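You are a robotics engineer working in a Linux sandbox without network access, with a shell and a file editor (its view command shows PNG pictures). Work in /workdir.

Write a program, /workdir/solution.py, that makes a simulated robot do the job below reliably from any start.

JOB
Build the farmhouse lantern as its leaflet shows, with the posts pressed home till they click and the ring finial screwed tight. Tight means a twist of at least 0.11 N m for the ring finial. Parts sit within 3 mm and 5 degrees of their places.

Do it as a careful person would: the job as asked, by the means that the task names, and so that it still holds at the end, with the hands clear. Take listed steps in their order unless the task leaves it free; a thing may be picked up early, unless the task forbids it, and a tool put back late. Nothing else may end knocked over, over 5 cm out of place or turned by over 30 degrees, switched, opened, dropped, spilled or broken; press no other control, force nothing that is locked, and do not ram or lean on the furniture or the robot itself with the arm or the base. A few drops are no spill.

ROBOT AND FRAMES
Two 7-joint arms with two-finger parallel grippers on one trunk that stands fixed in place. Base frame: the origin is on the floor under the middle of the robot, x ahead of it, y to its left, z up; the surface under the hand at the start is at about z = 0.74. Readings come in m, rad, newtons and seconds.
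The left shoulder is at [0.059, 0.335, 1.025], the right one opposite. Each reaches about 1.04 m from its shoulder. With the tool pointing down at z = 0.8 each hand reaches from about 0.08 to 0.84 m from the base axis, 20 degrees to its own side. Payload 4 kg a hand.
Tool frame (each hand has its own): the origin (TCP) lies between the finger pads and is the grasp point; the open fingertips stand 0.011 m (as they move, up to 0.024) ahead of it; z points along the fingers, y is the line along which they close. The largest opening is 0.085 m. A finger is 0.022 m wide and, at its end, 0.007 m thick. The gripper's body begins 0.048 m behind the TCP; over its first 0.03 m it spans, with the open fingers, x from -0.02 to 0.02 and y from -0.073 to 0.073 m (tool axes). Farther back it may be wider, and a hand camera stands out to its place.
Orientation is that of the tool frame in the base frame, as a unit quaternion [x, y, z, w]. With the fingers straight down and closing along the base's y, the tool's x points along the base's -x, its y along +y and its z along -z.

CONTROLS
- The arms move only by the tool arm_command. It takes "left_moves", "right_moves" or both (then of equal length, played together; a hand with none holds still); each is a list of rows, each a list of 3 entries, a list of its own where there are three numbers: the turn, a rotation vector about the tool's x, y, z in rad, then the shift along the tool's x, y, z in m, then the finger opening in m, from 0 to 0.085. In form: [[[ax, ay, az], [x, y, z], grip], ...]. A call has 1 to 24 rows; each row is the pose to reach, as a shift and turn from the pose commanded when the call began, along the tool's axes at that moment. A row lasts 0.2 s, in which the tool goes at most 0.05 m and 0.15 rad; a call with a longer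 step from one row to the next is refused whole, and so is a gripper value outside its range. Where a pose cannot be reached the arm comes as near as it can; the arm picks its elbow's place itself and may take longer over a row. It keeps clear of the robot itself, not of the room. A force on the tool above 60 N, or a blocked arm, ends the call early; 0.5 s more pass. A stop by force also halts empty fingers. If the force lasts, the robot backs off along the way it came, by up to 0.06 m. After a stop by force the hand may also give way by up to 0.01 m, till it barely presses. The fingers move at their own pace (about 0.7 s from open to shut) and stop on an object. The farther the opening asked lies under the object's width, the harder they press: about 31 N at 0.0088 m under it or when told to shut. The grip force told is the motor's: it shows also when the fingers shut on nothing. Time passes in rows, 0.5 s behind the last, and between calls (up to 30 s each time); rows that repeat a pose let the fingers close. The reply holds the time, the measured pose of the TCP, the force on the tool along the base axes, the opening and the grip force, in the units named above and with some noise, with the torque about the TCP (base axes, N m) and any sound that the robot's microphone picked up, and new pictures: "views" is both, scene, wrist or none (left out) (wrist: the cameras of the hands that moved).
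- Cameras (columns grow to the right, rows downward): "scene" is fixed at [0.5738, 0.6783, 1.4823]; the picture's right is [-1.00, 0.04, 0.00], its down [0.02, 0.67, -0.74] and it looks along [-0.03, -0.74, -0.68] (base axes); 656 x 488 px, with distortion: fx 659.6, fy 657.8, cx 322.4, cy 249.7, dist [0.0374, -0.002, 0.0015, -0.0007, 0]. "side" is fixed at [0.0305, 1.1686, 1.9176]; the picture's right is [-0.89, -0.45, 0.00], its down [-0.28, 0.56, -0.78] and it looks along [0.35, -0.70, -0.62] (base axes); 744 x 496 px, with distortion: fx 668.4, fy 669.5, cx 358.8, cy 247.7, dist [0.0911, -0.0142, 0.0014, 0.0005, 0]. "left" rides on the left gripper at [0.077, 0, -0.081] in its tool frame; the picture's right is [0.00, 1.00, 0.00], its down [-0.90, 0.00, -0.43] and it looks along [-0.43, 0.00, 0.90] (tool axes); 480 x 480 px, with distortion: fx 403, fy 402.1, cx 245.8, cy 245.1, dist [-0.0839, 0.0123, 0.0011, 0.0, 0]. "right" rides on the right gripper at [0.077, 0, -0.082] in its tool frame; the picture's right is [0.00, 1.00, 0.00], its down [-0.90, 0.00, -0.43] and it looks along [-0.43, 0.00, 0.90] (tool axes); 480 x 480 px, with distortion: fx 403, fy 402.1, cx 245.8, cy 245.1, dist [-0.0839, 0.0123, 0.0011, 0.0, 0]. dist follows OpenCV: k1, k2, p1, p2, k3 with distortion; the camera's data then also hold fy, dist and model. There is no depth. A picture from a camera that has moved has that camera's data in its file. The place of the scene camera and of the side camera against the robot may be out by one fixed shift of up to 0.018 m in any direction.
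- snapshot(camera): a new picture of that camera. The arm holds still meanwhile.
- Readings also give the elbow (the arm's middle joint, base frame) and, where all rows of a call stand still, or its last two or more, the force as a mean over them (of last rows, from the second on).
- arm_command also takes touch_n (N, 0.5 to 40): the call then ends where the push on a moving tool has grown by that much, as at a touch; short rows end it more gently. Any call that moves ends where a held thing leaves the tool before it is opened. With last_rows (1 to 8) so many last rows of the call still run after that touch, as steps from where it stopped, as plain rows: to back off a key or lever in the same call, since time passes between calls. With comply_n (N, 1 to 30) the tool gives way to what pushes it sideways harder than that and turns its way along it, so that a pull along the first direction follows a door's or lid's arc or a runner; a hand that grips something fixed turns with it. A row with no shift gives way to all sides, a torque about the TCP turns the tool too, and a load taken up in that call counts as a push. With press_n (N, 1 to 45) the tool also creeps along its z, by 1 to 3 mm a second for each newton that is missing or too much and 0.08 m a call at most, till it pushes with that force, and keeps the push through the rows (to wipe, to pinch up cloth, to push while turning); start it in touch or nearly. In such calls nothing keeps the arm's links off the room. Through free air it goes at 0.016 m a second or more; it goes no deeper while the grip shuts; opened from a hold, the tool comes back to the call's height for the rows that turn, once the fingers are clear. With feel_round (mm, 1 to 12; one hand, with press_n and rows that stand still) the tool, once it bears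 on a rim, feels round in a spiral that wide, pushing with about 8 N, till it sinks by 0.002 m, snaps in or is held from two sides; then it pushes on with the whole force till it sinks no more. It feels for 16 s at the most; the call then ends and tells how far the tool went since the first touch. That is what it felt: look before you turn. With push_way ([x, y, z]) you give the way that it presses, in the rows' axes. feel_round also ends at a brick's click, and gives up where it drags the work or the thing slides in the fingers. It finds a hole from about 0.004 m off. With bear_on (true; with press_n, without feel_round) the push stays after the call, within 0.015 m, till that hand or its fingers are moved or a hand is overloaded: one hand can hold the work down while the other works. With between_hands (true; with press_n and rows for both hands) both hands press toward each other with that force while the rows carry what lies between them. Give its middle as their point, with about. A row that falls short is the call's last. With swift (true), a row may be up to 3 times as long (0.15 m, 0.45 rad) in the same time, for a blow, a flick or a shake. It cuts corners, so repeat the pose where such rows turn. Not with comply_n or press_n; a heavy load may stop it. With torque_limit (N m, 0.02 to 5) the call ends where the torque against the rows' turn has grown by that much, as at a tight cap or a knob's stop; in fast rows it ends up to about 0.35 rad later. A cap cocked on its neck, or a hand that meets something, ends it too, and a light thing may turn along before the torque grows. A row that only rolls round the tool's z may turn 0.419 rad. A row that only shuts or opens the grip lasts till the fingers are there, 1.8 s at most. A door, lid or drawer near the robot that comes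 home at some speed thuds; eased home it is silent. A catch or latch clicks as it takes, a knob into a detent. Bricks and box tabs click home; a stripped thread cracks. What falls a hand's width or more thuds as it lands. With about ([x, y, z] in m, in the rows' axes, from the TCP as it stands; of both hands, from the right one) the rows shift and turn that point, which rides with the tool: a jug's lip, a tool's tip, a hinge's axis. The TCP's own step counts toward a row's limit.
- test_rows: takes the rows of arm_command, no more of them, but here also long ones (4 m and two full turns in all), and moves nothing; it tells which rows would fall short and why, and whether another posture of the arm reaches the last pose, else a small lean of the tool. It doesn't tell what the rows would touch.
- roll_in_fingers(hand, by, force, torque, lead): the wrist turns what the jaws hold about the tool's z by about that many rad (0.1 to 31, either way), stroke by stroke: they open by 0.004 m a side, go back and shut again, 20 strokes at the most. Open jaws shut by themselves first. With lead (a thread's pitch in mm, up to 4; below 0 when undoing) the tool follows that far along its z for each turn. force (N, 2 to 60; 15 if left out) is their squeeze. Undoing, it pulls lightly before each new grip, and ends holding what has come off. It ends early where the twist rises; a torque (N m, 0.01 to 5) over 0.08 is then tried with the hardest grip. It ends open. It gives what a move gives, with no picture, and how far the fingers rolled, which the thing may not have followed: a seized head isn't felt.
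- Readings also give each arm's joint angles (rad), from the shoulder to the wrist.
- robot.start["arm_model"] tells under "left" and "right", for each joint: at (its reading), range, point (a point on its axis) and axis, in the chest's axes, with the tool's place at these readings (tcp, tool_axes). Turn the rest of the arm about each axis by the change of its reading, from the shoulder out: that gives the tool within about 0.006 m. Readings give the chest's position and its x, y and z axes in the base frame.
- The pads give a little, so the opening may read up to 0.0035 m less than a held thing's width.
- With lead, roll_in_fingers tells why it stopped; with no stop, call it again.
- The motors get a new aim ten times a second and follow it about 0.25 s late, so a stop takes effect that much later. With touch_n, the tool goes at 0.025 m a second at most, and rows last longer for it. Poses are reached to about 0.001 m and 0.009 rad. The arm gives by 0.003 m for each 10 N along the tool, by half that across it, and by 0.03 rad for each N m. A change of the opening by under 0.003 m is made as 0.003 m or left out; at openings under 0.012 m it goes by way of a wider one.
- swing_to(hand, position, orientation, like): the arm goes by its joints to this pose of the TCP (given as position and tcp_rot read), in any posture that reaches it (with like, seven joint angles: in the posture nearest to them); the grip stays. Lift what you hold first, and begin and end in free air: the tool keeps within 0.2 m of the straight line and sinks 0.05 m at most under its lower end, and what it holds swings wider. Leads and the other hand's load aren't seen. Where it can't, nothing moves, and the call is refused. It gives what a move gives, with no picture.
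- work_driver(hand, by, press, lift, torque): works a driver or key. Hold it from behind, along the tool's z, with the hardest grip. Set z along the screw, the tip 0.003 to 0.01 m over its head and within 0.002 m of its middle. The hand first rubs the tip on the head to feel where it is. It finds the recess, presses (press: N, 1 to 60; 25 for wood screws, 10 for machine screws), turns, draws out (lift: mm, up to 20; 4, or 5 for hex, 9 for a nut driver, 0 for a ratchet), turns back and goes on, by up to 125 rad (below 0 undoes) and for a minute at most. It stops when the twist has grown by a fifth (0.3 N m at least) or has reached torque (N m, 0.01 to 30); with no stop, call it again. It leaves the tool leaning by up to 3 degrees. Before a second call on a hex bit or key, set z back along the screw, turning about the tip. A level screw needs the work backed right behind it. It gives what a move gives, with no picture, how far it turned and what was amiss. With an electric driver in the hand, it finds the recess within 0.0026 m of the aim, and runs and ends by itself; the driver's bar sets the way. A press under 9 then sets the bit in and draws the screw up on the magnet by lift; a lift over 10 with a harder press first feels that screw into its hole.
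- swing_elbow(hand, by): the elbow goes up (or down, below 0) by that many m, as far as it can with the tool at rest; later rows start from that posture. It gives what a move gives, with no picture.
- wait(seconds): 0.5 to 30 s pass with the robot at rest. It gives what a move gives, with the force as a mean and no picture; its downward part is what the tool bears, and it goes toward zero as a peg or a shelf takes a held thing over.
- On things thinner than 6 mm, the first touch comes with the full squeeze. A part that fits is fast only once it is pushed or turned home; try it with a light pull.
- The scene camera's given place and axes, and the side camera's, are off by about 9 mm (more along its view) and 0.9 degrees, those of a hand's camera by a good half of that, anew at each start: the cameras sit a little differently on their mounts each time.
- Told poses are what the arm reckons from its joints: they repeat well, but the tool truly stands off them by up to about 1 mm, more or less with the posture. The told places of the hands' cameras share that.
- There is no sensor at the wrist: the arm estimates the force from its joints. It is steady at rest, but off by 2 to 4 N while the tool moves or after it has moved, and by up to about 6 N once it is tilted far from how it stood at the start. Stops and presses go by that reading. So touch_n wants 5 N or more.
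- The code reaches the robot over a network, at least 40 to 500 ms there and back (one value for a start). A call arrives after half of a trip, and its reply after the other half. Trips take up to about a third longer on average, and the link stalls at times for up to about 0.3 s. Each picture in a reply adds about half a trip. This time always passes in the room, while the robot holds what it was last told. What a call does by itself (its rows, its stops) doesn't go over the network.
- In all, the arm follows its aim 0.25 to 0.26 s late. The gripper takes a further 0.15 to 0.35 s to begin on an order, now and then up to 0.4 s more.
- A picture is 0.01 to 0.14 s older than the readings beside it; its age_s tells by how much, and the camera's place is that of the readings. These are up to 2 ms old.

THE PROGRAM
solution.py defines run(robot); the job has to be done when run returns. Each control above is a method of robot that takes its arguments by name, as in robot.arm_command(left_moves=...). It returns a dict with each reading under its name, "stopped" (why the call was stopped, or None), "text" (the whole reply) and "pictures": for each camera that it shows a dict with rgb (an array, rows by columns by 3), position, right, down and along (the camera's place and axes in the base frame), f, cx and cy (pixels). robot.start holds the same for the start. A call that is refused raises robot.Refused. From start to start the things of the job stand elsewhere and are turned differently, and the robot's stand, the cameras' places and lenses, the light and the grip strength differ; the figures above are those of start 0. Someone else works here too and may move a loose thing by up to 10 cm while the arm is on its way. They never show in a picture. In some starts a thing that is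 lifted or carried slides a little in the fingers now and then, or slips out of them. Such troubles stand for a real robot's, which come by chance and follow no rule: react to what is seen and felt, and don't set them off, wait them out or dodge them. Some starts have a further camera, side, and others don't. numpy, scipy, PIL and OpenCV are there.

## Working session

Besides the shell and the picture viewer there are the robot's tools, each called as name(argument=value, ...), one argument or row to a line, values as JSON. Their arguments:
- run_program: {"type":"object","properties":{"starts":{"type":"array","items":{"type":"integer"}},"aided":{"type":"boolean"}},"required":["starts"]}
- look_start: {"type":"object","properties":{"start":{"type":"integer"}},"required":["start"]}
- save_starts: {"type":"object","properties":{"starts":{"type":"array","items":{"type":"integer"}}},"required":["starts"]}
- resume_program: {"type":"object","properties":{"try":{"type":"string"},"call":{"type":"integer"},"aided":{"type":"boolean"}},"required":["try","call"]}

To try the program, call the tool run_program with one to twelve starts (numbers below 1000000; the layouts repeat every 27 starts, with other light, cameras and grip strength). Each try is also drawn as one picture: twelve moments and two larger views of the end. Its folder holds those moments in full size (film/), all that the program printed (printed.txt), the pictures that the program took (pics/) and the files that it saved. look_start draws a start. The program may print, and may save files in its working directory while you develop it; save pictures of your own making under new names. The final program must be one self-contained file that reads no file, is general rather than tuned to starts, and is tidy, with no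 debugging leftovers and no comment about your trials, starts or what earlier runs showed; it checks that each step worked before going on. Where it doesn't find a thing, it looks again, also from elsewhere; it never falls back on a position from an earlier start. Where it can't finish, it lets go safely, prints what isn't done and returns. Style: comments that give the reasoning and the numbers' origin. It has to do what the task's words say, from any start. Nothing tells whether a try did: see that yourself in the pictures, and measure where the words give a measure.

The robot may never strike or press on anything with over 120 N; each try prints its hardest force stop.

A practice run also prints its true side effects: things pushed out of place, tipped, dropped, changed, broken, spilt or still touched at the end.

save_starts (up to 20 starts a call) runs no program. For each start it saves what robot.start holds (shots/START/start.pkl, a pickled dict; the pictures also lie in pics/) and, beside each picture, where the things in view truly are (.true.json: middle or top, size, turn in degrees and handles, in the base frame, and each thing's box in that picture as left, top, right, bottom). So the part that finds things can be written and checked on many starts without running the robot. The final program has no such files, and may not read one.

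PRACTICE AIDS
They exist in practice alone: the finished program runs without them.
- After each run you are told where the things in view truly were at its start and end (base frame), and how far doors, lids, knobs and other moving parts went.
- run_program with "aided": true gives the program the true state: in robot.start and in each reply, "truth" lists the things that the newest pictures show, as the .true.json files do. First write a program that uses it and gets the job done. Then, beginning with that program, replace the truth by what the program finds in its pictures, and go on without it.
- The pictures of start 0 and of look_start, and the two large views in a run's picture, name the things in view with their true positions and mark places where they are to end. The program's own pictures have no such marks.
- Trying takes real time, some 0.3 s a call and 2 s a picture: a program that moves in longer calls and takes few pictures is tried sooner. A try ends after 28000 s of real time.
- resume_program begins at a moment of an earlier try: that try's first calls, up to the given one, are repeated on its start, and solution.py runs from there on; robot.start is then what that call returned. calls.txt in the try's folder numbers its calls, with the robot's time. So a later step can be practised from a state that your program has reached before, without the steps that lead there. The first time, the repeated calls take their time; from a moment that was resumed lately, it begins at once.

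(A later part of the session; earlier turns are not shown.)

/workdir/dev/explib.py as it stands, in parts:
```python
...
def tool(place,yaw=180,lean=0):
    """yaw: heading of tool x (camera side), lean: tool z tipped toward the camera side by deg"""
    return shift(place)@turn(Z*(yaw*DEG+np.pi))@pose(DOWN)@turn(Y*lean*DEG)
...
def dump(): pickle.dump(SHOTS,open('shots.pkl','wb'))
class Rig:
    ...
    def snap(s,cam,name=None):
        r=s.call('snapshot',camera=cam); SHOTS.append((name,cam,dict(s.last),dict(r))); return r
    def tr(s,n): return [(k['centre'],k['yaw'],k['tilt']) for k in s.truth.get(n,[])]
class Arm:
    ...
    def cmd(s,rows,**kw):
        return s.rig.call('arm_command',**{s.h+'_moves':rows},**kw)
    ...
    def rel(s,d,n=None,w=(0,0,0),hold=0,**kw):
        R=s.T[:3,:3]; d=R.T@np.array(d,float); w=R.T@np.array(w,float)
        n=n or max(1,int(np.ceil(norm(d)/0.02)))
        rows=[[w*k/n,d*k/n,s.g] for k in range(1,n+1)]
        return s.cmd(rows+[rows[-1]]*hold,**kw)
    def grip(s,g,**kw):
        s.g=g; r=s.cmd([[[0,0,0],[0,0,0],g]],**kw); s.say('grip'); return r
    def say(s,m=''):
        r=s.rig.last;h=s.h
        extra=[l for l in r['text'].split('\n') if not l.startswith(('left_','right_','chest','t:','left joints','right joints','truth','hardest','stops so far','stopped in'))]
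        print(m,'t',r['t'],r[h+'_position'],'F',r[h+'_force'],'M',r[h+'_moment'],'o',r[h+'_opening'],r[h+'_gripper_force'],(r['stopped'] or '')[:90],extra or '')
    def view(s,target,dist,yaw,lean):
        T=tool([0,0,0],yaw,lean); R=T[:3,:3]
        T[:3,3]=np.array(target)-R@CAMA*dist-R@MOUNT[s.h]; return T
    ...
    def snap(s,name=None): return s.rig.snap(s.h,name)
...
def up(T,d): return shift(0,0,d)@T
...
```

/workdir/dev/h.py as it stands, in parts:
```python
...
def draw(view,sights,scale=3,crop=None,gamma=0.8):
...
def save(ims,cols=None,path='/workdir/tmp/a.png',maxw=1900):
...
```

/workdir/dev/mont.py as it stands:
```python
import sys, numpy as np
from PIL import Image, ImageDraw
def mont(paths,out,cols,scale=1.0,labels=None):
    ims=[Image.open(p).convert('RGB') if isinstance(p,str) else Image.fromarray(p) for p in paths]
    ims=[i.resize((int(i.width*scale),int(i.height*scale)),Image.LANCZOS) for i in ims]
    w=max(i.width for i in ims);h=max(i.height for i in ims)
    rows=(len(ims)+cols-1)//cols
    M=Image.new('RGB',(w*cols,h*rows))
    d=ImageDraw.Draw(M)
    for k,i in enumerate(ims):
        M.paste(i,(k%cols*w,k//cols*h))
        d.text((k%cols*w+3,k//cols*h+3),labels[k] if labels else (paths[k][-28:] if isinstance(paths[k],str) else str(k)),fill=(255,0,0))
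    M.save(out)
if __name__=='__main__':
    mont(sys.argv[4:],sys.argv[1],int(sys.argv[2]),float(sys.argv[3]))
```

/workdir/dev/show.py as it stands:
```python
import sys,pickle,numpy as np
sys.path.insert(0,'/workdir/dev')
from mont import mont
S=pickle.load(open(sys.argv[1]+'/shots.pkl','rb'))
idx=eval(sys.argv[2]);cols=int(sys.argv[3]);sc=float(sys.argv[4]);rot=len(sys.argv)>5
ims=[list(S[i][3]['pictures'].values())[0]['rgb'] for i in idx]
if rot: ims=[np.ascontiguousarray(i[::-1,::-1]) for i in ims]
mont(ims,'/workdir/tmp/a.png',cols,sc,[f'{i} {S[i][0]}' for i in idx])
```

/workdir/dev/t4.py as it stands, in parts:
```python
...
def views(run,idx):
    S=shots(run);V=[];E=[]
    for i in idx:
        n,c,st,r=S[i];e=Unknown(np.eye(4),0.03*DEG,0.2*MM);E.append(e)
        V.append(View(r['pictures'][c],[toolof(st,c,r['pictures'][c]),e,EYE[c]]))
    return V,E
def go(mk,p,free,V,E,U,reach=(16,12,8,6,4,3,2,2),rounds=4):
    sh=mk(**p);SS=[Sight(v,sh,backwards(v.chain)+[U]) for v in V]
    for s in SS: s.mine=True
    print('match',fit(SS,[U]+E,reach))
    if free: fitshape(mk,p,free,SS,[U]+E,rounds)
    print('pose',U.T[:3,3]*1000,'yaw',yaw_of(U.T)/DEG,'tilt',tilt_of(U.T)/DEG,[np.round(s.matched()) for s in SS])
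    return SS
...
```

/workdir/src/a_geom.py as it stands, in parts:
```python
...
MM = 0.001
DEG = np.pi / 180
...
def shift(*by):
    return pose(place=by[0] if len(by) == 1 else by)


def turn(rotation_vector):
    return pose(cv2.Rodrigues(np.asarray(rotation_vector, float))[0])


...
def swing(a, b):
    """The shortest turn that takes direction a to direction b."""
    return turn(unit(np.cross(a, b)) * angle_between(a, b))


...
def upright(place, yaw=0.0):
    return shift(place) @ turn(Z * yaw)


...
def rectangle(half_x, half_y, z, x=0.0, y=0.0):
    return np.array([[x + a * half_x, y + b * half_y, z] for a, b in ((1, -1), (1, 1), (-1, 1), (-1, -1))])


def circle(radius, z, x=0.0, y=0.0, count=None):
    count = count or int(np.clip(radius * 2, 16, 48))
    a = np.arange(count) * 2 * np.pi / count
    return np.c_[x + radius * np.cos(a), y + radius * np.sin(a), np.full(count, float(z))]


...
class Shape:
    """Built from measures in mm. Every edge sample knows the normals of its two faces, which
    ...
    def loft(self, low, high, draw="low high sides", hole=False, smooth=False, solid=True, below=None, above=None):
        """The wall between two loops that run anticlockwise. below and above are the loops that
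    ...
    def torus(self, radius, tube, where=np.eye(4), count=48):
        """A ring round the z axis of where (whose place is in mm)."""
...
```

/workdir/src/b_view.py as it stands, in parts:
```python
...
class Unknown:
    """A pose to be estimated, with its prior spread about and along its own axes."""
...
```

run_program(
  starts=[21],
  aided=true,
)

```text
start 21: the program ran to its end; ended at 188 s after 108 calls; force stops 0; side effects: none; picture: runs/011_start21/film.png
truly, at the start (base frame, m): candle holder middle [0.52, -0.205, 0.762], turned -90.0 degrees; boxwood candle ring middle [0.652, -0.201, 0.757], turned -96.0 degrees; pillar candle middle [0.758, -0.207, 0.788], turned 4.0 degrees; cross panel middle [0.525, 0.305, 0.813], turned -90.0 degrees; cross panel middle [0.59, 0.305, 0.813], turned -90.0 degrees; cross panel middle [0.655, 0.305, 0.813], turned -90.0 degrees; cross panel middle [0.72, 0.305, 0.813], turned -90.0 degrees; top frame middle [0.743, -0.419, 0.759], turned -161.0 degrees; lantern roof middle [0.497, -0.375, 0.79], turned -155.0 degrees; roof disc middle [0.505, 0.103, 0.762], turned -90.0 degrees; corner post middle [0.525, 0.175, 0.83], turned -90.0 degrees; corner post middle [0.59, 0.175, 0.83], turned -90.0 degrees; corner post middle [0.655, 0.175, 0.83], turned -90.0 degrees; corner post middle [0.72, 0.175, 0.83], turned -90.0 degrees; ring finial middle [0.5, -0.133, 0.776], turned -90.0 degrees; lantern base middle [0.61, -0.015, 0.761], turned -90.0 degrees
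truly, at the end (base frame, m): candle holder middle [0.52, -0.205, 0.762], turned -90.0 degrees; boxwood candle ring middle [0.652, -0.201, 0.757], turned -96.0 degrees; pillar candle middle [0.758, -0.207, 0.788], turned 4.0 degrees; cross panel middle [0.525, 0.305, 0.813], turned -90.0 degrees; cross panel middle [0.59, 0.305, 0.813], turned -90.0 degrees; cross panel middle [0.655, 0.305, 0.813], turned -90.0 degrees; cross panel middle [0.72, 0.305, 0.813], turned -90.0 degrees; top frame middle [0.61, -0.015, 0.909], turned 180.0 degrees; lantern roof middle [0.611, -0.016, 0.949], turned 180.0 degrees; roof disc middle [0.505, 0.103, 0.762], turned -90.0 degrees; corner post middle [0.662, -0.067, 0.838], turned -90.0 degrees; corner post middle [0.558, -0.067, 0.838], turned -90.0 degrees; corner post middle [0.663, 0.037, 0.838], turned -91.0 degrees; corner post middle [0.559, 0.037, 0.838], turned -90.0 degrees; ring finial middle [0.5, -0.133, 0.776], turned -90.0 degrees; lantern base middle [0.61, -0.015, 0.761], turned -90.0 degrees
 dt 10.6 dq [ 0.01  0.01  0.02 -0.01  0.01  0.02 -0.  ] q [-0.34  0.86 -0.23  2.14 -1.78  1.28  3.03] err [-0.2  0.2 -0. ] [ 0.4 -0.5 -0.2]  
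swing dt 2.4 dq [-0.01  0.   -0.02 -0.    0.02  0.   -0.01] q [-0.09  0.95  0.    0.96 -0.07  1.16  0.44] err [-0.1 -0.1 -0.1] [0.3 0.5 0.2]  
grip t 134.4 [0.7228, -0.3693, 0.8606] F [1.0, 0.9, -0.9] M [-0.24, 0.2, 0.03] o 0.05 0.1  
grip t 136.7 [0.7235, -0.3689, 0.7809] F [-0.8, -1.0, 1.0] M [-0.14, -0.25, 0.19] o 0.0279 23.7  
lifted t 137.7 [0.7225, -0.3688, 0.8305] F [-1.6, 0.2, -2.1] M [0.06, -0.29, 0.13] o 0.0279 24.5  
[([0.742, -0.419, 0.809], -161.0, 5)]
swing dt 3.9 dq [ 0.01  0.    0.03 -0.   -0.03  0.    0.02] q [ 0.64  0.8   0.    0.87  0.11  1.33 -0.66] err [ 0.  -0.1 -0.2] [-0.2 -0.2 -0.4]  
above t 144.4 [0.6063, 0.0385, 0.9446] F [0.6, 0.8, -2.3] M [0.01, -0.07, 0.14] o 0.0279 24.0  
[([0.609, -0.015, 0.925], 180.0, 0)]
touch t 147.4 [0.6065, 0.0389, 0.929] F [-0.2, 0.0, -0.4] M [0.05, -0.03, 0.13] o 0.0279 23.8 stopped in row 8 (right hand): the force on the tool changed by as much as was asked; the  
[([0.61, -0.015, 0.909], 180.0, 0)]
grip t 148.8 [0.6065, 0.0389, 0.929] F [-0.3, 0.2, -0.8] M [-0.02, -0.04, 0.08] o 0.0504 0.0  
[([0.61, -0.015, 0.909], 180.0, 0)]
swing dt 5.0 dq [-0.01  0.   -0.01 -0.    0.    0.    0.  ] q [-0.18  0.23 -0.    1.69 -0.11  1.08  0.66] err [ 0.  -0.1 -0.1] [-0.3  0.4 -0.1]  
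grip t 157.6 [0.4927, -0.3765, 0.9018] F [-0.1, 0.7, 0.5] M [0.03, -0.11, 0.14] o 0.0605 0.1  
grip t 160.6 [0.493, -0.3767, 0.822] F [-0.5, -1.0, -0.1] M [0.14, -0.04, 0.22] o 0.0319 24.0  
lifted t 161.6 [0.4925, -0.3777, 0.872] F [-0.6, 0.2, -1.4] M [-0.12, -0.22, -0.03] o 0.0319 24.4  
[([0.497, -0.376, 0.841], -155.0, 0)]
swing dt 4.3 dq [ 0.01 -0.    0.03  0.01 -0.02 -0.01  0.01] q [ 0.57  0.7  -0.    0.77  0.09  1.52 -0.57] err [ 0.1 -0.   0. ] [-0.6 -0.5  0.1]  
above t 169.3 [0.6066, -0.016, 0.9994] F [0.2, -0.7, -2.3] M [0.11, 0.01, 0.14] o 0.0319 23.7  
[([0.611, -0.016, 0.968], 180.0, 0)]
touch t 172.1 [0.6066, -0.0158, 0.9801] F [-0.1, 0.3, -0.1] M [-0.05, -0.07, 0.07] o 0.0319 23.4 stopped in row 9 (right hand): the force on the tool changed by as much as was asked; the  
[([0.611, -0.016, 0.949], 180.0, 0)]
grip t 173.5 [0.6066, -0.0158, 0.9801] F [-0.2, 0.2, 0.0] M [0.01, -0.12, 0.06] o 0.0605 0.0  
[([0.611, -0.016, 0.949], 180.0, 0)]
swing dt 11.2 dq [ 0.02  0.    0.04 -0.01 -0.    0.02 -0.01] q [-0.31  0.81 -0.24  2.08 -1.8   1.25  2.92] err [0.2 0.  0.2] [-0.3  0.7  0.2]
```

```bash
cd /workdir; head -c 3500 runs/011_start21/printed.txt | cut -c1-260; python3 dev/show.py runs/011_start21 "range(len(S))" 5 0.78
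```

```text
swing dt 7.8 dq [ 0.01 -0.    0.02 -0.   -0.01  0.    0.02] q [-0.05  0.35 -0.    1.57  0.    1.21  0.05] err [ 0.2 -0.1 -0.2] [-0.7  0.1 -0.3]  
swing dt 6.5 dq [ 0.01 -0.    0.02  0.   -0.01 -0.    0.01] q [ 0.38  0.35 -0.    1.75  0.13  0.81 -0.46] err [-0.1  0.1 -0.1] [-0.3  0.  -0.1]  
grip t 15.9 [0.5247, 0.175, 0.9652] F [0.0, 2.6, 0.1] M [-0.34, -0.07, 0.01] o 0.0399 0.1  
grip t 18.6 [0.5253, 0.1757, 0.8846] F [-0.7, 2.8, 1.1] M [-0.22, -0.21, -0.2] o 0.0199 24.0  
touch t 27.6 [0.6618, -0.0675, 0.906] F [0.4, 1.7, 0.6] M [-0.13, -0.1, -0.08] o 0.0199 23.6 stopped in row 4 (left hand): the force on the tool changed by as much as was asked; the c 
grip t 28.8 [0.6617, -0.0675, 0.9059] F [0.4, 1.5, 0.2] M [-0.1, -0.08, -0.07] o 0.0403 0.0  
[([0.662, -0.067, 0.839], -90.0, 0), ([0.59, 0.175, 0.83], -90.0, 0), ([0.655, 0.175, 0.83], -90.0, 0), ([0.72, 0.175, 0.83], -90.0, 0)]
['left hand out of reach, approached as far as the arm can: row 3 (row 3: joint 4 at its end (1 is at the shoulder); short by 0.007 m and 0.105 rad)']
['left hand out of reach, approached as far as the arm can: row 1 (row 1: joint 4 at its end (1 is at the shoulder); short by 0.024 m and 0.105 rad)']
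press t 37.3 [0.6631, -0.0669, 0.9278] F [-3.7, 1.2, 23.6] M [0.31, -0.13, -0.11] o 0.0141 1.8  ['heard: snap']
[([0.662, -0.067, 0.838], -90.0, 0), ([0.59, 0.175, 0.83], -90.0, 0), ([0.655, 0.175, 0.83], -90.0, 0), ([0.72, 0.175, 0.83], -90.0, 0)]
swing dt 4.6 dq [ 0.01  0.    0.02 -0.   -0.02  0.01  0.01] q [ 0.33  0.47 -0.    1.54  0.11  0.88 -0.39] err [-0.1 -0.3 -0.2] [-0.2 -0.2 -0.3]  
grip t 44.9 [0.5899, 0.1749, 0.9651] F [-1.4, 0.2, 0.0] M [0.09, -0.4, -0.25] o 0.0403 0.0  
grip t 47.6 [0.5897, 0.1755, 0.8851] F [-0.7, 0.6, 1.5] M [-0.21, -0.1, -0.02] o 0.0199 23.6  
touch t 56.3 [0.5579, -0.0668, 0.8942] F [-0.1, 1.2, 2.9] M [-0.2, -0.05, -0.25] o 0.0199 24.4 stopped in row 8 (left hand): the force on the tool changed by as much as was asked; the c 
grip t 57.7 [0.558, -0.0668, 0.8942] F [-0.1, 1.3, 2.4] M [-0.21, -0.04, -0.25] o 0.0403 0.1  
[([0.662, -0.067, 0.838], -90.0, 0), ([0.558, -0.067, 0.839], -90.0, 0), ([0.655, 0.175, 0.83], -90.0, 0), ([0.72, 0.175, 0.83], -90.0, 0)]
press t 65.2 [0.5598, -0.0683, 0.9272] F [-4.5, 4.3, 25.6] M [0.01, 0.22, -0.15] o 0.0141 1.9  ['heard: snap']
[([0.662, -0.067, 0.838], -90.0, 0), ([0.558, -0.067, 0.838], -90.0, 0), ([0.655, 0.175, 0.83], -90.0, 0), ([0.72, 0.175, 0.83], -90.0, 0)]
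swing dt 2.7 dq [-0.01  0.   -0.02 -0.01  0.01  0.01 -0.01] q [ 0.29  0.61  0.    1.3   0.09  0.98 -0.33] err [-0.1 -0.2 -0.2] [ 0.2 -0.3 -0.1]  
grip t 71.0 [0.6552, 0.1749, 0.9654] F [0.6, 0.6, 0.2] M [-0.04, -0.12, -0.02] o 0.0403 0.0  
grip t 73.4 [0.6551, 0.1753, 0.885] F [0.2, 0.4, 0.2] M [-0.04, -0.07, -0.29] o 0.0199 23.8  
touch t 81.0 [0.6634, 0.037, 0.9019] F [-0.1, 0.5, 0.0] M [-0.08, -0.08, 0.05] o 0.0199 23.6 stopped in row 6 (left hand): the force on the tool changed by as much as was asked; the c 
grip t 82.2 [0.6633, 0.037, 0.902] F [-0.2, 0.5, 0.2] M [-0.07, -0.1, 0.05] o 0.0403 0.0  
[([0.662, -0.067, 0.838], -90.0, 0), ([0.558, -0.067, 0.838], -90.0, 0), ([0.662, 0.036, 0.839], -91.0, 0), ([0.72, 0.175, 0.83], -90.0, 0)]
press t 89.5 [0.6634, 0.0366, 0.927] F [-3.4, 2.4, 26.1] M [0.06, 0.06, -0.14] o 0.0137 1.1  ['heard: snap']
[([0.662, -0.067, 0.838], -90.0, 0), ([0.558, -0.067, 0.838], -90.0, 0), ([0.663, 0.037, 0.838], -91.0, 0), ([0.72, 0.175, 0.83], -90.0, 0)]
swing dt 3.0 dq [-0.   -0.   -0.01  0.    0.01
```

View /workdir/tmp/a.png

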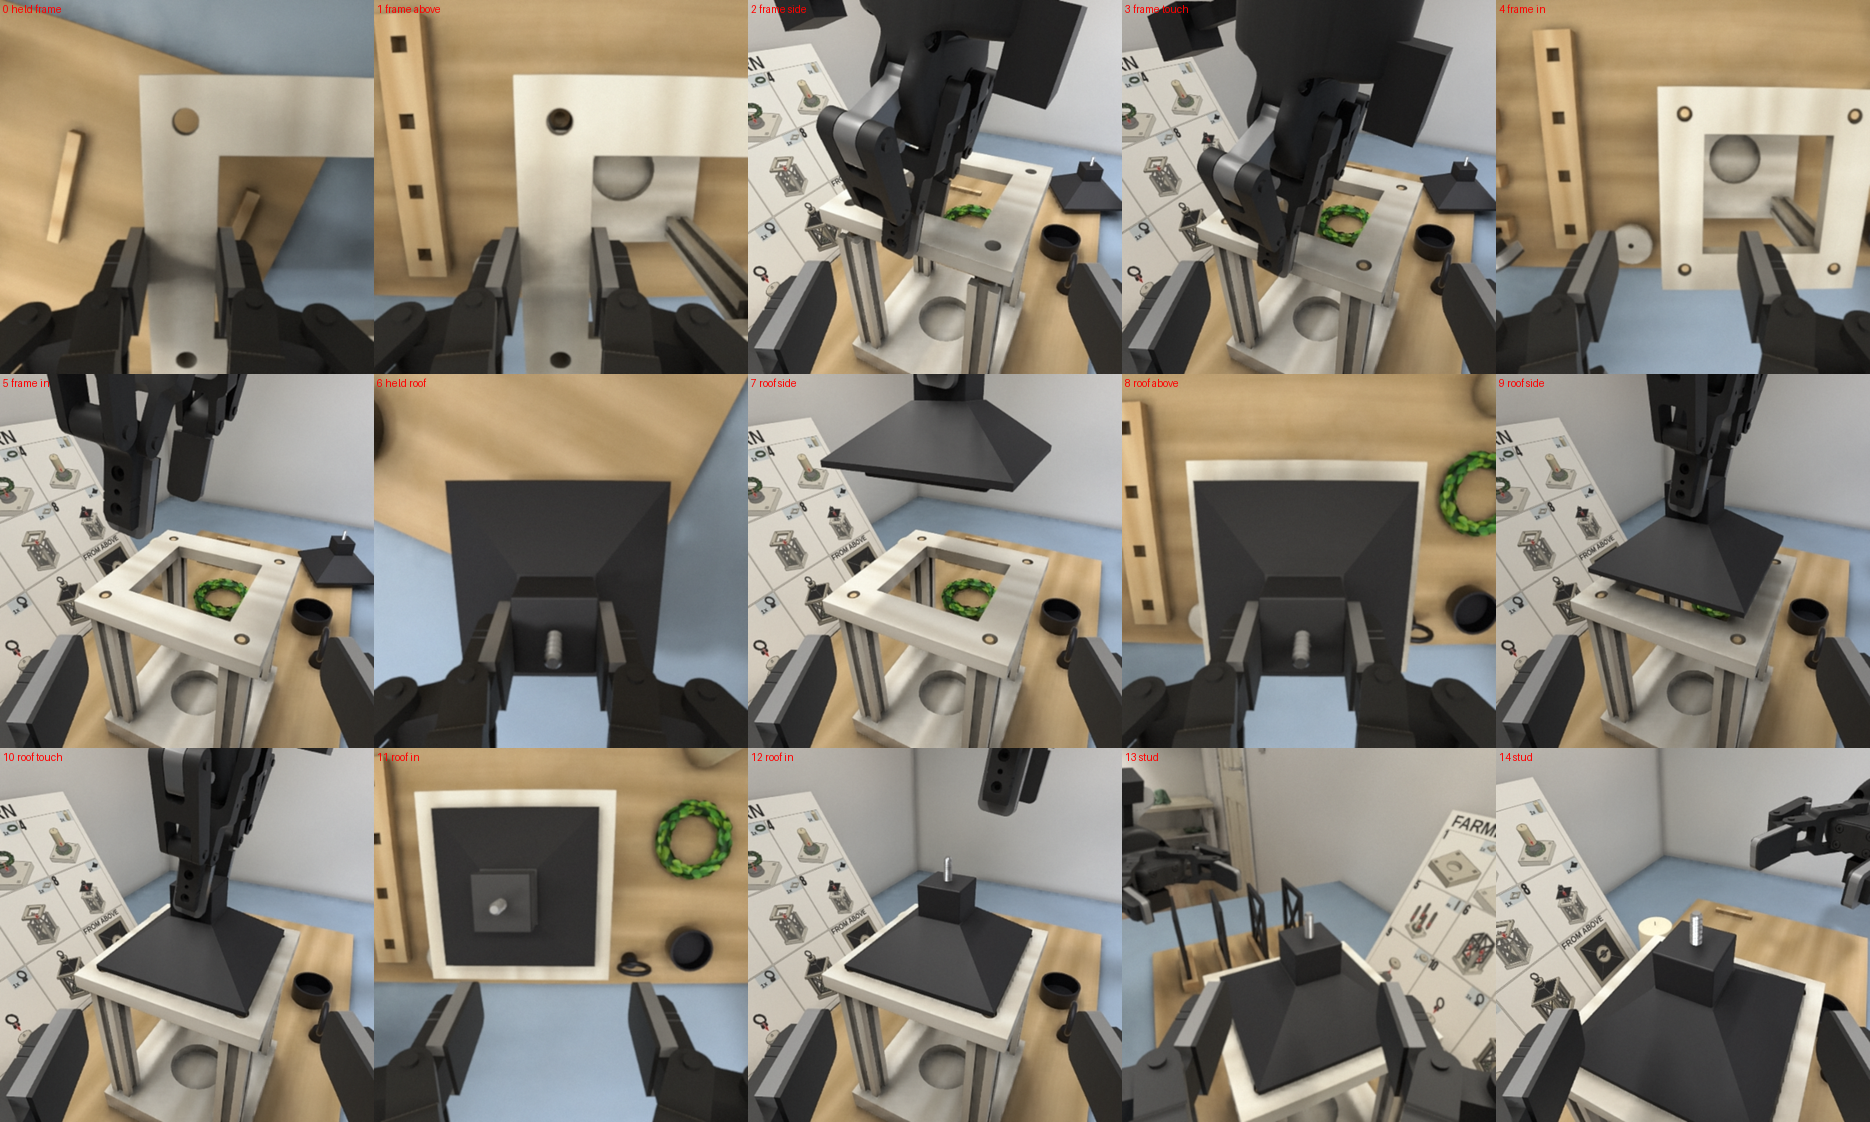

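```bash
cd /workdir; cat > dev/t5.py <<'E'
exec(open('/workdir/dev/t4.py').read().split("if __name__")[0])
def mkroof(half=56,lip=39,e0=8,e1=11,ch=16,c0=45,c1=65,sr=3,top=83,up=18):
    s=Shape()
    s.loft(rectangle(lip,lip,0),rectangle(lip,lip,e0),'low sides')
    s.loft(rectangle(half,half,e0),rectangle(half,half,e1),'low sides',above=rectangle(up,up,c0))
    s.loft(rectangle(half,half,e1),rectangle(up,up,c0),'low high sides',below=rectangle(half,half,e0))
    s.loft(rectangle(ch,ch,c0),rectangle(ch,ch,c1),'high sides')
    s.loft(circle(sr,c1),circle(sr,top-1),'sides low',smooth=True)
    return s
def mkfinial(R=18.75,t=3.75,zc=32.5,r0=11,r1=8,h=14):
    s=Shape(dark=True)
    s.torus(R,t,shift(0,0,zc)@turn(X*np.pi/2))
    s.loft(circle(r0,0,count=24),circle(r1,h,count=24),smooth=True)
    return s
if __name__=='__main__':
    V,E=views(11,[11,12,13,14])
    U=Unknown(upright([0.6105,-0.0155,0.907],0),[0.1*DEG,0.1*DEG,2*DEG],[2*MM,2*MM,0.01*MM])
    p=dict(half=56,lip=39,e0=8,e1=11,ch=16,c0=45,c1=65,sr=3,up=18)
    SS=go(mkroof,p,['e0','e1','ch','c0','c1','up','sr'],V,E,U,(4,3,2,2))
    out=[draw(v,SS,3,'auto',0.5) for v in V[1:]]
    V,E=views(11,[7])
    U=Unknown(upright([0.611,-0.016,0.907+0.09+0.003],0),[0.3*DEG,0.3*DEG,2*DEG],[1*MM,1*MM,2*MM])
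    SS=go(mkroof,p,['lip'],V,E,U,(6,4,3,2,2));out+=[draw(v,SS,3,'auto',0.5) for v in V]
    V,E=views(7,[3,4,5,0,1,2])
    U=Unknown(upright([0.5,-0.133,0.749],90*DEG),[0.3*DEG,0.3*DEG,2*DEG],[2*MM,2*MM,0.01*MM])
    SS=go(mkfinial,dict(R=18.75,t=3.75,zc=32.5,r0=10.5,r1=8,h=14),['R','t','zc','r0','r1','h'],V,E,U,(4,3,2,2))
    out+=[draw(v,SS,4,'auto',0.5) for v in V[:5]]
    save(out,3)
E
python3 dev/t5.py
```

```text
match 0.5772282414951667
{'e0': (7.78, 0.16), 'e1': (11.45, 0.13), 'ch': (15.65, 0.04), 'c0': (41.97, 0.15), 'c1': (65.35, 0.13), 'up': (16.36, 0.1), 'sr': (2.91, 0.07)} medres 0.147
pose [611.241 -15.763 907.   ] yaw -0.08123285935588717 tilt 0.021609185639926882 [array([290., 463.]), array([392., 489.]), array([338., 478.]), array([333., 422.])]
match 0.8529323491158073
{'lip': (38.45, 0.19)} medres 0.112
pose [610.049 -14.293 999.778] yaw -0.03157654730893436 tilt 0.18684675711705262 [array([306., 351.])]
match 0.4974678598274439
{'R': (17.88, 0.06), 't': (3.19, 0.03), 'zc': (31.66, 0.22), 'r0': (11.09, 0.07), 'r1': (8.1, 0.07), 'h': (13.34, 0.3)} medres 0.221
pose [ 500.149 -132.91   749.   ] yaw 90.06157869021767 tilt 0.08519366937011463 [array([84., 87.]), array([70., 87.]), array([120., 122.]), array([80., 95.]), array([112., 119.]), array([75., 82.])]
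```

View /workdir/tmp/a.png

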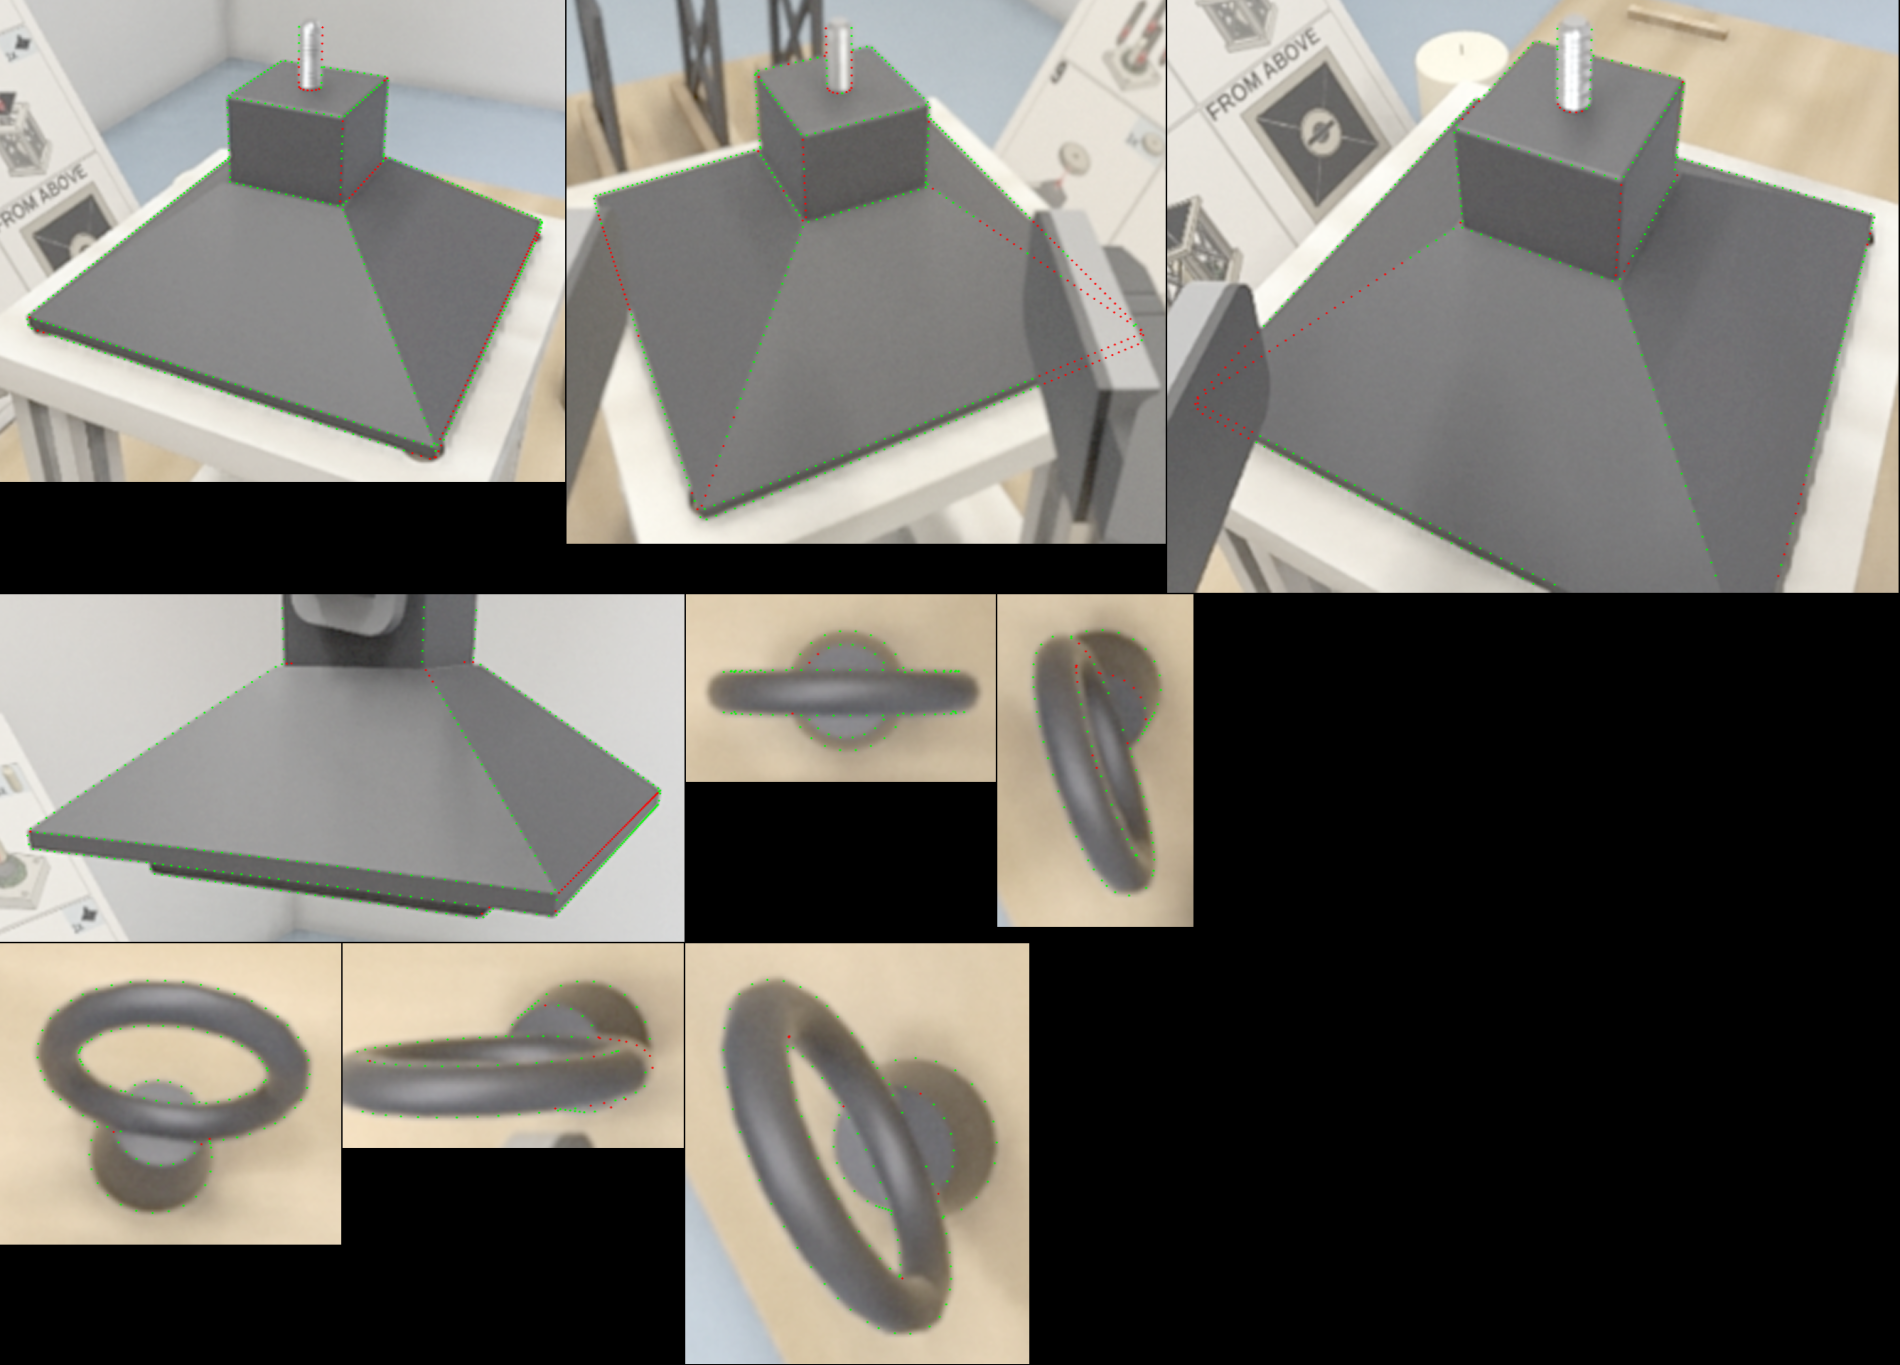

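```bash
cd /workdir; cat src/a_geom.py dev/explib.py > solution.py; cat >> solution.py <<'E'
def run(robot):
    G=Rig(robot);L,R=G.L,G.R;R.g=0.06
    B=np.array([0.61,-0.015,0.773]);S=np.array([0.61124,-0.01576,0.9723])
    L.snap('x');print(G.tr('lantern roof'),G.tr('top frame'),G.tr('lantern base'))
    L.go(shift(-0.03,0.08,0.05)@L.T)
    g=tool([0,0,0.002],0,10)@shift(0,0,-0.0207)
    F=upright([0.505,0.103,0.757],-30*DEG)
    L.swing(up(F@g,0.25));L.go(up(F@g,0.07));L.grip(0.07);L.snap('disc pre');L.go(F@g);L.grip(0.0);L.go(up(F@g,0.05));L.snap('held disc');print(G.tr('roof disc'))
    L.go(up(F@g,0.27))
    T=upright(S,-30*DEG)@g
    L.go(up(T,0.055));L.go(up(T,0.022),hold=2);L.snap('disc above');R.snap('disc side');print(G.tr('roof disc'))
    L.rel([0,0,-0.028],n=10,touch_n=6);L.say('touch');R.snap('disc touch');print(G.tr('roof disc'))
    L.grip(0.07);L.go(up(L.T,0.05));L.snap('disc in');R.snap('disc in');print(G.tr('roof disc'))
    L.grip(0.085);L.swing(tool([0.5,0.2,1.05],0,20));L.swing(L.view(B+[0,0,0.225],0.19,-65,85),10)
    R.go(shift(-0.03,-0.08,0.05)@R.T)
    g=tool([0,0,0.0165],0,0)@shift(0,0,-0.024)
    F=upright([0.50015,-0.1329,0.749],90*DEG)
    R.swing(up(shift(-0.03,-0.05,0)@F@g,0.25));R.go(up(F@g,0.07));R.grip(0.035);R.snap('fin pre');R.go(F@g);R.grip(0.0);R.go(up(F@g,0.05));R.snap('held fin');print(G.tr('ring finial'))
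    R.go(up(F@g,0.27))
    T=upright(S+[0,0,0.010],120*DEG)@g
    R.go(up(T,0.03));R.go(up(T,0.012),hold=2);R.snap('fin above');L.snap('fin side');print(G.tr('ring finial'));R.say('above')
    R.rel([0,0,-0.015],n=8,touch_n=6);R.say('touch');L.snap('fin touch');print(G.tr('ring finial'))
    for k in range(10):
        r=R.cmd([[[0,0,np.pi*j/12],[0,0,0],0.0] for j in range(1,13)],press_n=6,torque_limit=0.2);R.say('turned');print(r['stopped'],r['right_joint angles'][6])
        L.snap('turned');print(G.tr('ring finial'),G.tr('lantern roof'),G.tr('lantern base'))
        if r['stopped']: break
        R.grip(0.06);L.snap('let go');print(G.tr('ring finial'))
        R.cmd([[[0,0,-np.pi*j/8],[0,0,0],0.06] for j in range(1,9)]);R.grip(0.0)
    dump()
E
```

```text
(no output)
```

resume_program(
  try="011_start21",
  call=108,
  aided=true,
)

```text
start 21: the program ran to its end; ended at 322 s after 72 calls; force stops 0; side effects: lantern disc is still touched; lantern finial is still touched; picture: runs/012_start21/film.png
truly, at the start (base frame, m): candle holder middle [0.52, -0.205, 0.762], turned -90.0 degrees; boxwood candle ring middle [0.652, -0.201, 0.757], turned -96.0 degrees; pillar candle middle [0.758, -0.207, 0.788], turned 4.0 degrees; cross panel middle [0.525, 0.305, 0.813], turned -90.0 degrees; cross panel middle [0.59, 0.305, 0.813], turned -90.0 degrees; cross panel middle [0.655, 0.305, 0.813], turned -90.0 degrees; cross panel middle [0.72, 0.305, 0.813], turned -90.0 degrees; top frame middle [0.743, -0.419, 0.759], turned -161.0 degrees; lantern roof middle [0.497, -0.375, 0.79], turned -155.0 degrees; roof disc middle [0.505, 0.103, 0.762], turned -90.0 degrees; corner post middle [0.525, 0.175, 0.83], turned -90.0 degrees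; corner post middle [0.59, 0.175, 0.83], turned -90.0 degrees; corner post middle [0.655, 0.175, 0.83], turned -90.0 degrees; corner post middle [0.72, 0.175, 0.83], turned -90.0 degrees; ring finial middle [0.5, -0.133, 0.776], turned -90.0 degrees; lantern base middle [0.61, -0.015, 0.761], turned -90.0 degrees
truly, at the end (base frame, m): candle holder middle [0.52, -0.205, 0.762], turned -90.0 degrees; boxwood candle ring middle [0.652, -0.201, 0.757], turned -96.0 degrees; pillar candle middle [0.758, -0.207, 0.788], turned 4.0 degrees; cross panel middle [0.525, 0.305, 0.813], turned -90.0 degrees; cross panel middle [0.59, 0.305, 0.813], turned -90.0 degrees; cross panel middle [0.655, 0.305, 0.813], turned -90.0 degrees; cross panel middle [0.72, 0.305, 0.813], turned -90.0 degrees; top frame middle [0.611, -0.016, 0.909], turned 180.0 degrees; lantern roof middle [0.611, -0.017, 0.949], turned -180.0 degrees; roof disc middle [0.611, -0.016, 0.978], turned -90.0 degrees; corner post middle [0.663, -0.067, 0.838], turned -90.0 degrees; corner post middle [0.558, -0.067, 0.838], turned -90.0 degrees; corner post middle [0.663, 0.037, 0.838], turned -91.0 degrees; corner post middle [0.559, 0.037, 0.838], turned -90.0 degrees; ring finial middle [0.611, -0.017, 1.014], turned 76.0 degrees; lantern base middle [0.611, -0.015, 0.761], turned -90.0 degrees
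.017, 0.949], 180.0, 0)] [([0.611, -0.015, 0.761], -90.0, 0)]
grip t 259.3 [0.6112, -0.0162, 1.0296] F [-0.2, 1.6, -0.5] M [-0.3, -0.11, 0.15] o 0.0605 0.0  
[([0.611, -0.017, 1.016], 120.0, 0)]
grip t 265.0 [0.6117, -0.017, 1.0271] F [1.3, 0.3, 0.5] M [-0.23, 0.15, 0.09] o 0.0067 23.3  
turned t 271.8 [0.6113, -0.0164, 1.0267] F [-0.1, 0.4, 6.1] M [0.05, -0.11, 0.17] o 0.0067 24.2  
None -1.51
[([0.612, -0.017, 1.015], -60.0, 0)] [([0.612, -0.017, 0.949], 180.0, 0)] [([0.611, -0.015, 0.761], -90.0, 0)]
grip t 274.1 [0.6114, -0.0164, 1.0265] F [-1.4, -1.1, 1.0] M [0.11, -0.19, 0.17] o 0.0601 0.2  
[([0.612, -0.017, 1.015], -60.0, 0)]
grip t 279.8 [0.6118, -0.0169, 1.0229] F [-2.5, 0.0, -0.8] M [0.02, -0.32, 0.08] o 0.0168 24.0  
turned t 286.0 [0.6117, -0.0167, 1.0229] F [-1.1, 0.2, 7.1] M [-0.28, -0.06, 0.09] o 0.0164 24.3  
None -1.545
[([0.612, -0.017, 1.015], 121.0, 0)] [([0.612, -0.017, 0.949], 180.0, 0)] [([0.611, -0.015, 0.761], -90.0, 0)]
grip t 288.3 [0.6115, -0.0166, 1.0229] F [-0.7, 0.8, 1.0] M [-0.24, -0.1, 0.07] o 0.0601 0.0  
[([0.612, -0.017, 1.015], 121.0, 0)]
grip t 293.6 [0.6117, -0.017, 1.0184] F [-0.1, 1.3, -0.3] M [-0.21, -0.1, 0.16] o 0.0191 23.9  
turned t 298.9 [0.6117, -0.017, 1.0183] F [-1.1, -2.1, 8.6] M [0.12, -0.08, 0.06] o 0.0189 24.2  
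None -1.536
[([0.612, -0.017, 1.014], -58.0, 0)] [([0.612, -0.017, 0.949], 180.0, 0)] [([0.611, -0.015, 0.761], -90.0, 0)]
grip t 301.1 [0.6115, -0.017, 1.0184] F [-0.8, -1.8, 1.2] M [0.1, -0.13, 0.05] o 0.0605 0.1  
[([0.612, -0.017, 1.014], -58.0, 0)]
grip t 306.9 [0.6115, -0.0167, 1.0128] F [0.1, 0.8, -1.2] M [-0.24, -0.03, 0.17] o 0.0221 23.7  
turned t 312.2 [0.6118, -0.017, 1.0115] F [-0.4, -2.3, 5.5] M [0.19, 0.15, 0.02] o 0.0221 24.2  
None -1.553
[([0.612, -0.017, 1.014], 123.0, 0)] [([0.612, -0.017, 0.949], 180.0, 0)] [([0.611, -0.015, 0.761], -90.0, 0)]
grip t 314.3 [0.6118, -0.0171, 1.0116] F [0.9, -1.8, -0.3] M [0.17, 0.12, 0.02] o 0.0601 0.1  
[([0.612, -0.017, 1.014], 123.0, 0)]
grip t 319.7 [0.6118, -0.017, 1.0073] F [0.1, 1.0, -0.6] M [-0.06, -0.13, 0.13] o 0.0221 23.9  
turned t 321.9 [0.6112, -0.0172, 1.007] F [1.4, 1.4, -0.2] M [-0.09, 0.2, 0.11] o 0.0221 23.4 stopped in row 4 (right hand): the torque grew by the amount asked; the commanded pose is  
stopped in row 4 (right hand): the torque grew by the amount asked; the commanded pose is now the measured one 0.654
[([0.611, -0.017, 1.014], 76.0, 0)] [([0.611, -0.017, 0.949], -180.0, 0)] [([0.611, -0.015, 0.761], -90.0, 0)]
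```

```bash
cd /workdir; head -n 42 runs/012_start21/printed.txt | cut -c1-230; python3 dev/show.py runs/012_start21 "range(1,21)" 5 0.78
```

```text
[([0.611, -0.016, 0.949], 180.0, 0)] [([0.61, -0.015, 0.909], 180.0, 0)] [([0.61, -0.015, 0.761], -90.0, 0)]
swing dt 8.5 dq [ 0.01  0.    0.02 -0.   -0.01  0.    0.01] q [ 0.46  0.34  0.    1.51 -0.01  1.12  0.06] err [-0.1 -0.2  0.1] [-0.2  0.  -0.1]  
grip t 200.5 [0.5027, 0.1044, 0.849] F [-0.9, 2.5, 0.4] M [-0.41, -0.2, -0.17] o 0.0703 0.0  
grip t 203.7 [0.502, 0.1046, 0.7797] F [-0.3, 0.7, 0.0] M [0.02, -0.25, -0.03] o 0.0496 23.8  
[([0.505, 0.103, 0.814], -90.0, 2)]
[([0.611, -0.016, 1.0], -90.0, 3)]
touch t 212.8 [0.6085, -0.0141, 0.9953] F [-1.0, 1.9, 0.5] M [-0.26, -0.21, -0.24] o 0.0496 23.4 stopped in row 10 (left hand): the force on the tool changed by as much as was asked; the  
[([0.611, -0.016, 0.979], -89.0, 2)]
grip t 214.5 [0.6087, -0.0141, 0.9953] F [-0.7, 1.9, 0.1] M [-0.28, -0.2, -0.25] o 0.0703 0.1  
[([0.611, -0.016, 0.978], -89.0, 0)]
grip t 217.1 [0.6085, -0.0139, 1.0449] F [0.2, 0.1, 1.2] M [-0.05, 0.05, -0.17] o 0.0853 0.0  
swing dt 3.1 dq [ 0.03 -0.    0.04  0.   -0.01  0.    0.01] q [ 0.37  0.14 -0.    1.75  0.16  0.92 -0.44] err [0.1 0.1 0.2] [-0.3  0.1 -0.2]  
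swing dt 10.4 dq [ 0.02  0.01  0.03 -0.01  0.    0.02 -0.01] q [-0.22  0.75 -0.26  2.08 -1.89  1.21  2.9 ] err [-0.1  0.1 -0.3] [ 0.   0.2 -0. ]  
swing dt 5.6 dq [ 0.01  0.    0.01 -0.    0.    0.    0.  ] q [ 0.34  0.32  0.    1.5  -0.    1.33  1.23] err [-0.1 -0.2 -0. ] [ 0.5  0.5 -0.6]  
grip t 240.6 [0.4994, -0.1324, 0.859] F [1.1, -0.5, -0.4] M [0.07, 0.08, 0.09] o 0.0353 0.1  
grip t 243.3 [0.5001, -0.1332, 0.7902] F [-1.6, 1.0, -0.5] M [-0.16, -0.32, 0.25] o 0.0067 24.0  
[([0.5, -0.132, 0.825], -90.0, 0)]
[([0.611, -0.017, 1.021], -60.0, 0)]
above t 249.3 [0.6113, -0.0171, 1.0348] F [0.9, -0.3, -0.7] M [0.17, 0.21, 0.06] o 0.0067 23.4  
touch t 251.6 [0.6114, -0.0172, 1.03] F [0.4, 0.8, 0.1] M [-0.01, 0.11, 0.17] o 0.0067 24.2 stopped in row 7 (right hand): the force on the tool changed by as much as was asked; the  
[([0.611, -0.017, 1.016], -60.0, 0)]
turned t 257.1 [0.6111, -0.0162, 1.0296] F [-0.2, 1.5, 4.7] M [-0.37, 0.02, 0.17] o 0.0067 23.6  
None -1.464
[([0.611, -0.017, 1.016], 120.0, 0)] [([0.611, -0.017, 0.949], 180.0, 0)] [([0.611, -0.015, 0.761], -90.0, 0)]
grip t 259.3 [0.6112, -0.0162, 1.0296] F [-0.2, 1.6, -0.5] M [-0.3, -0.11, 0.15] o 0.0605 0.0  
[([0.611, -0.017, 1.016], 120.0, 0)]
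grip t 265.0 [0.6117, -0.017, 1.0271] F [1.3, 0.3, 0.5] M [-0.23, 0.15, 0.09] o 0.0067 23.3  
turned t 271.8 [0.6113, -0.0164, 1.0267] F [-0.1, 0.4, 6.1] M [0.05, -0.11, 0.17] o 0.0067 24.2  
None -1.51
[([0.612, -0.017, 1.015], -60.0, 0)] [([0.612, -0.017, 0.949], 180.0, 0)] [([0.611, -0.015, 0.761], -90.0, 0)]
grip t 274.1 [0.6114, -0.0164, 1.0265] F [-1.4, -1.1, 1.0] M [0.11, -0.19, 0.17] o 0.0601 0.2  
[([0.612, -0.017, 1.015], -60.0, 0)]
grip t 279.8 [0.6118, -0.0169, 1.0229] F [-2.5, 0.0, -0.8] M [0.02, -0.32, 0.08] o 0.0168 24.0  
turned t 286.0 [0.6117, -0.0167, 1.0229] F [-1.1, 0.2, 7.1] M [-0.28, -0.06, 0.09] o 0.0164 24.3  
None -1.545
[([0.612, -0.017, 1.015], 121.0, 0)] [([0.612, -0.017, 0.949], 180.0, 0)] [([0.611, -0.015, 0.761], -90.0, 0)]
grip t 288.3 [0.6115, -0.0166, 1.0229] F [-0.7, 0.8, 1.0] M [-0.24, -0.1, 0.07] o 0.0601 0.0  
[([0.612, -0.017, 1.015], 121.0, 0)]
grip t 293.6 [0.6117, -0.017, 1.0184] F [-0.1, 1.3, -0.3] M [-0.21, -0.1, 0.16] o 0.0191 23.9  
turned t 298.9 [0.6117, -0.017, 1.0183] F [-1.1, -2.1, 8.6] M [0.12, -0.08, 0.06] o 0.0189 24.2  
None -1.536
[([0.612, -0.017, 1.014], -58.0, 0)] [([0.612, -0.017, 0.949], 180.0, 0)] [([0.611, -0.015, 0.761], -90.0, 0)]
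```

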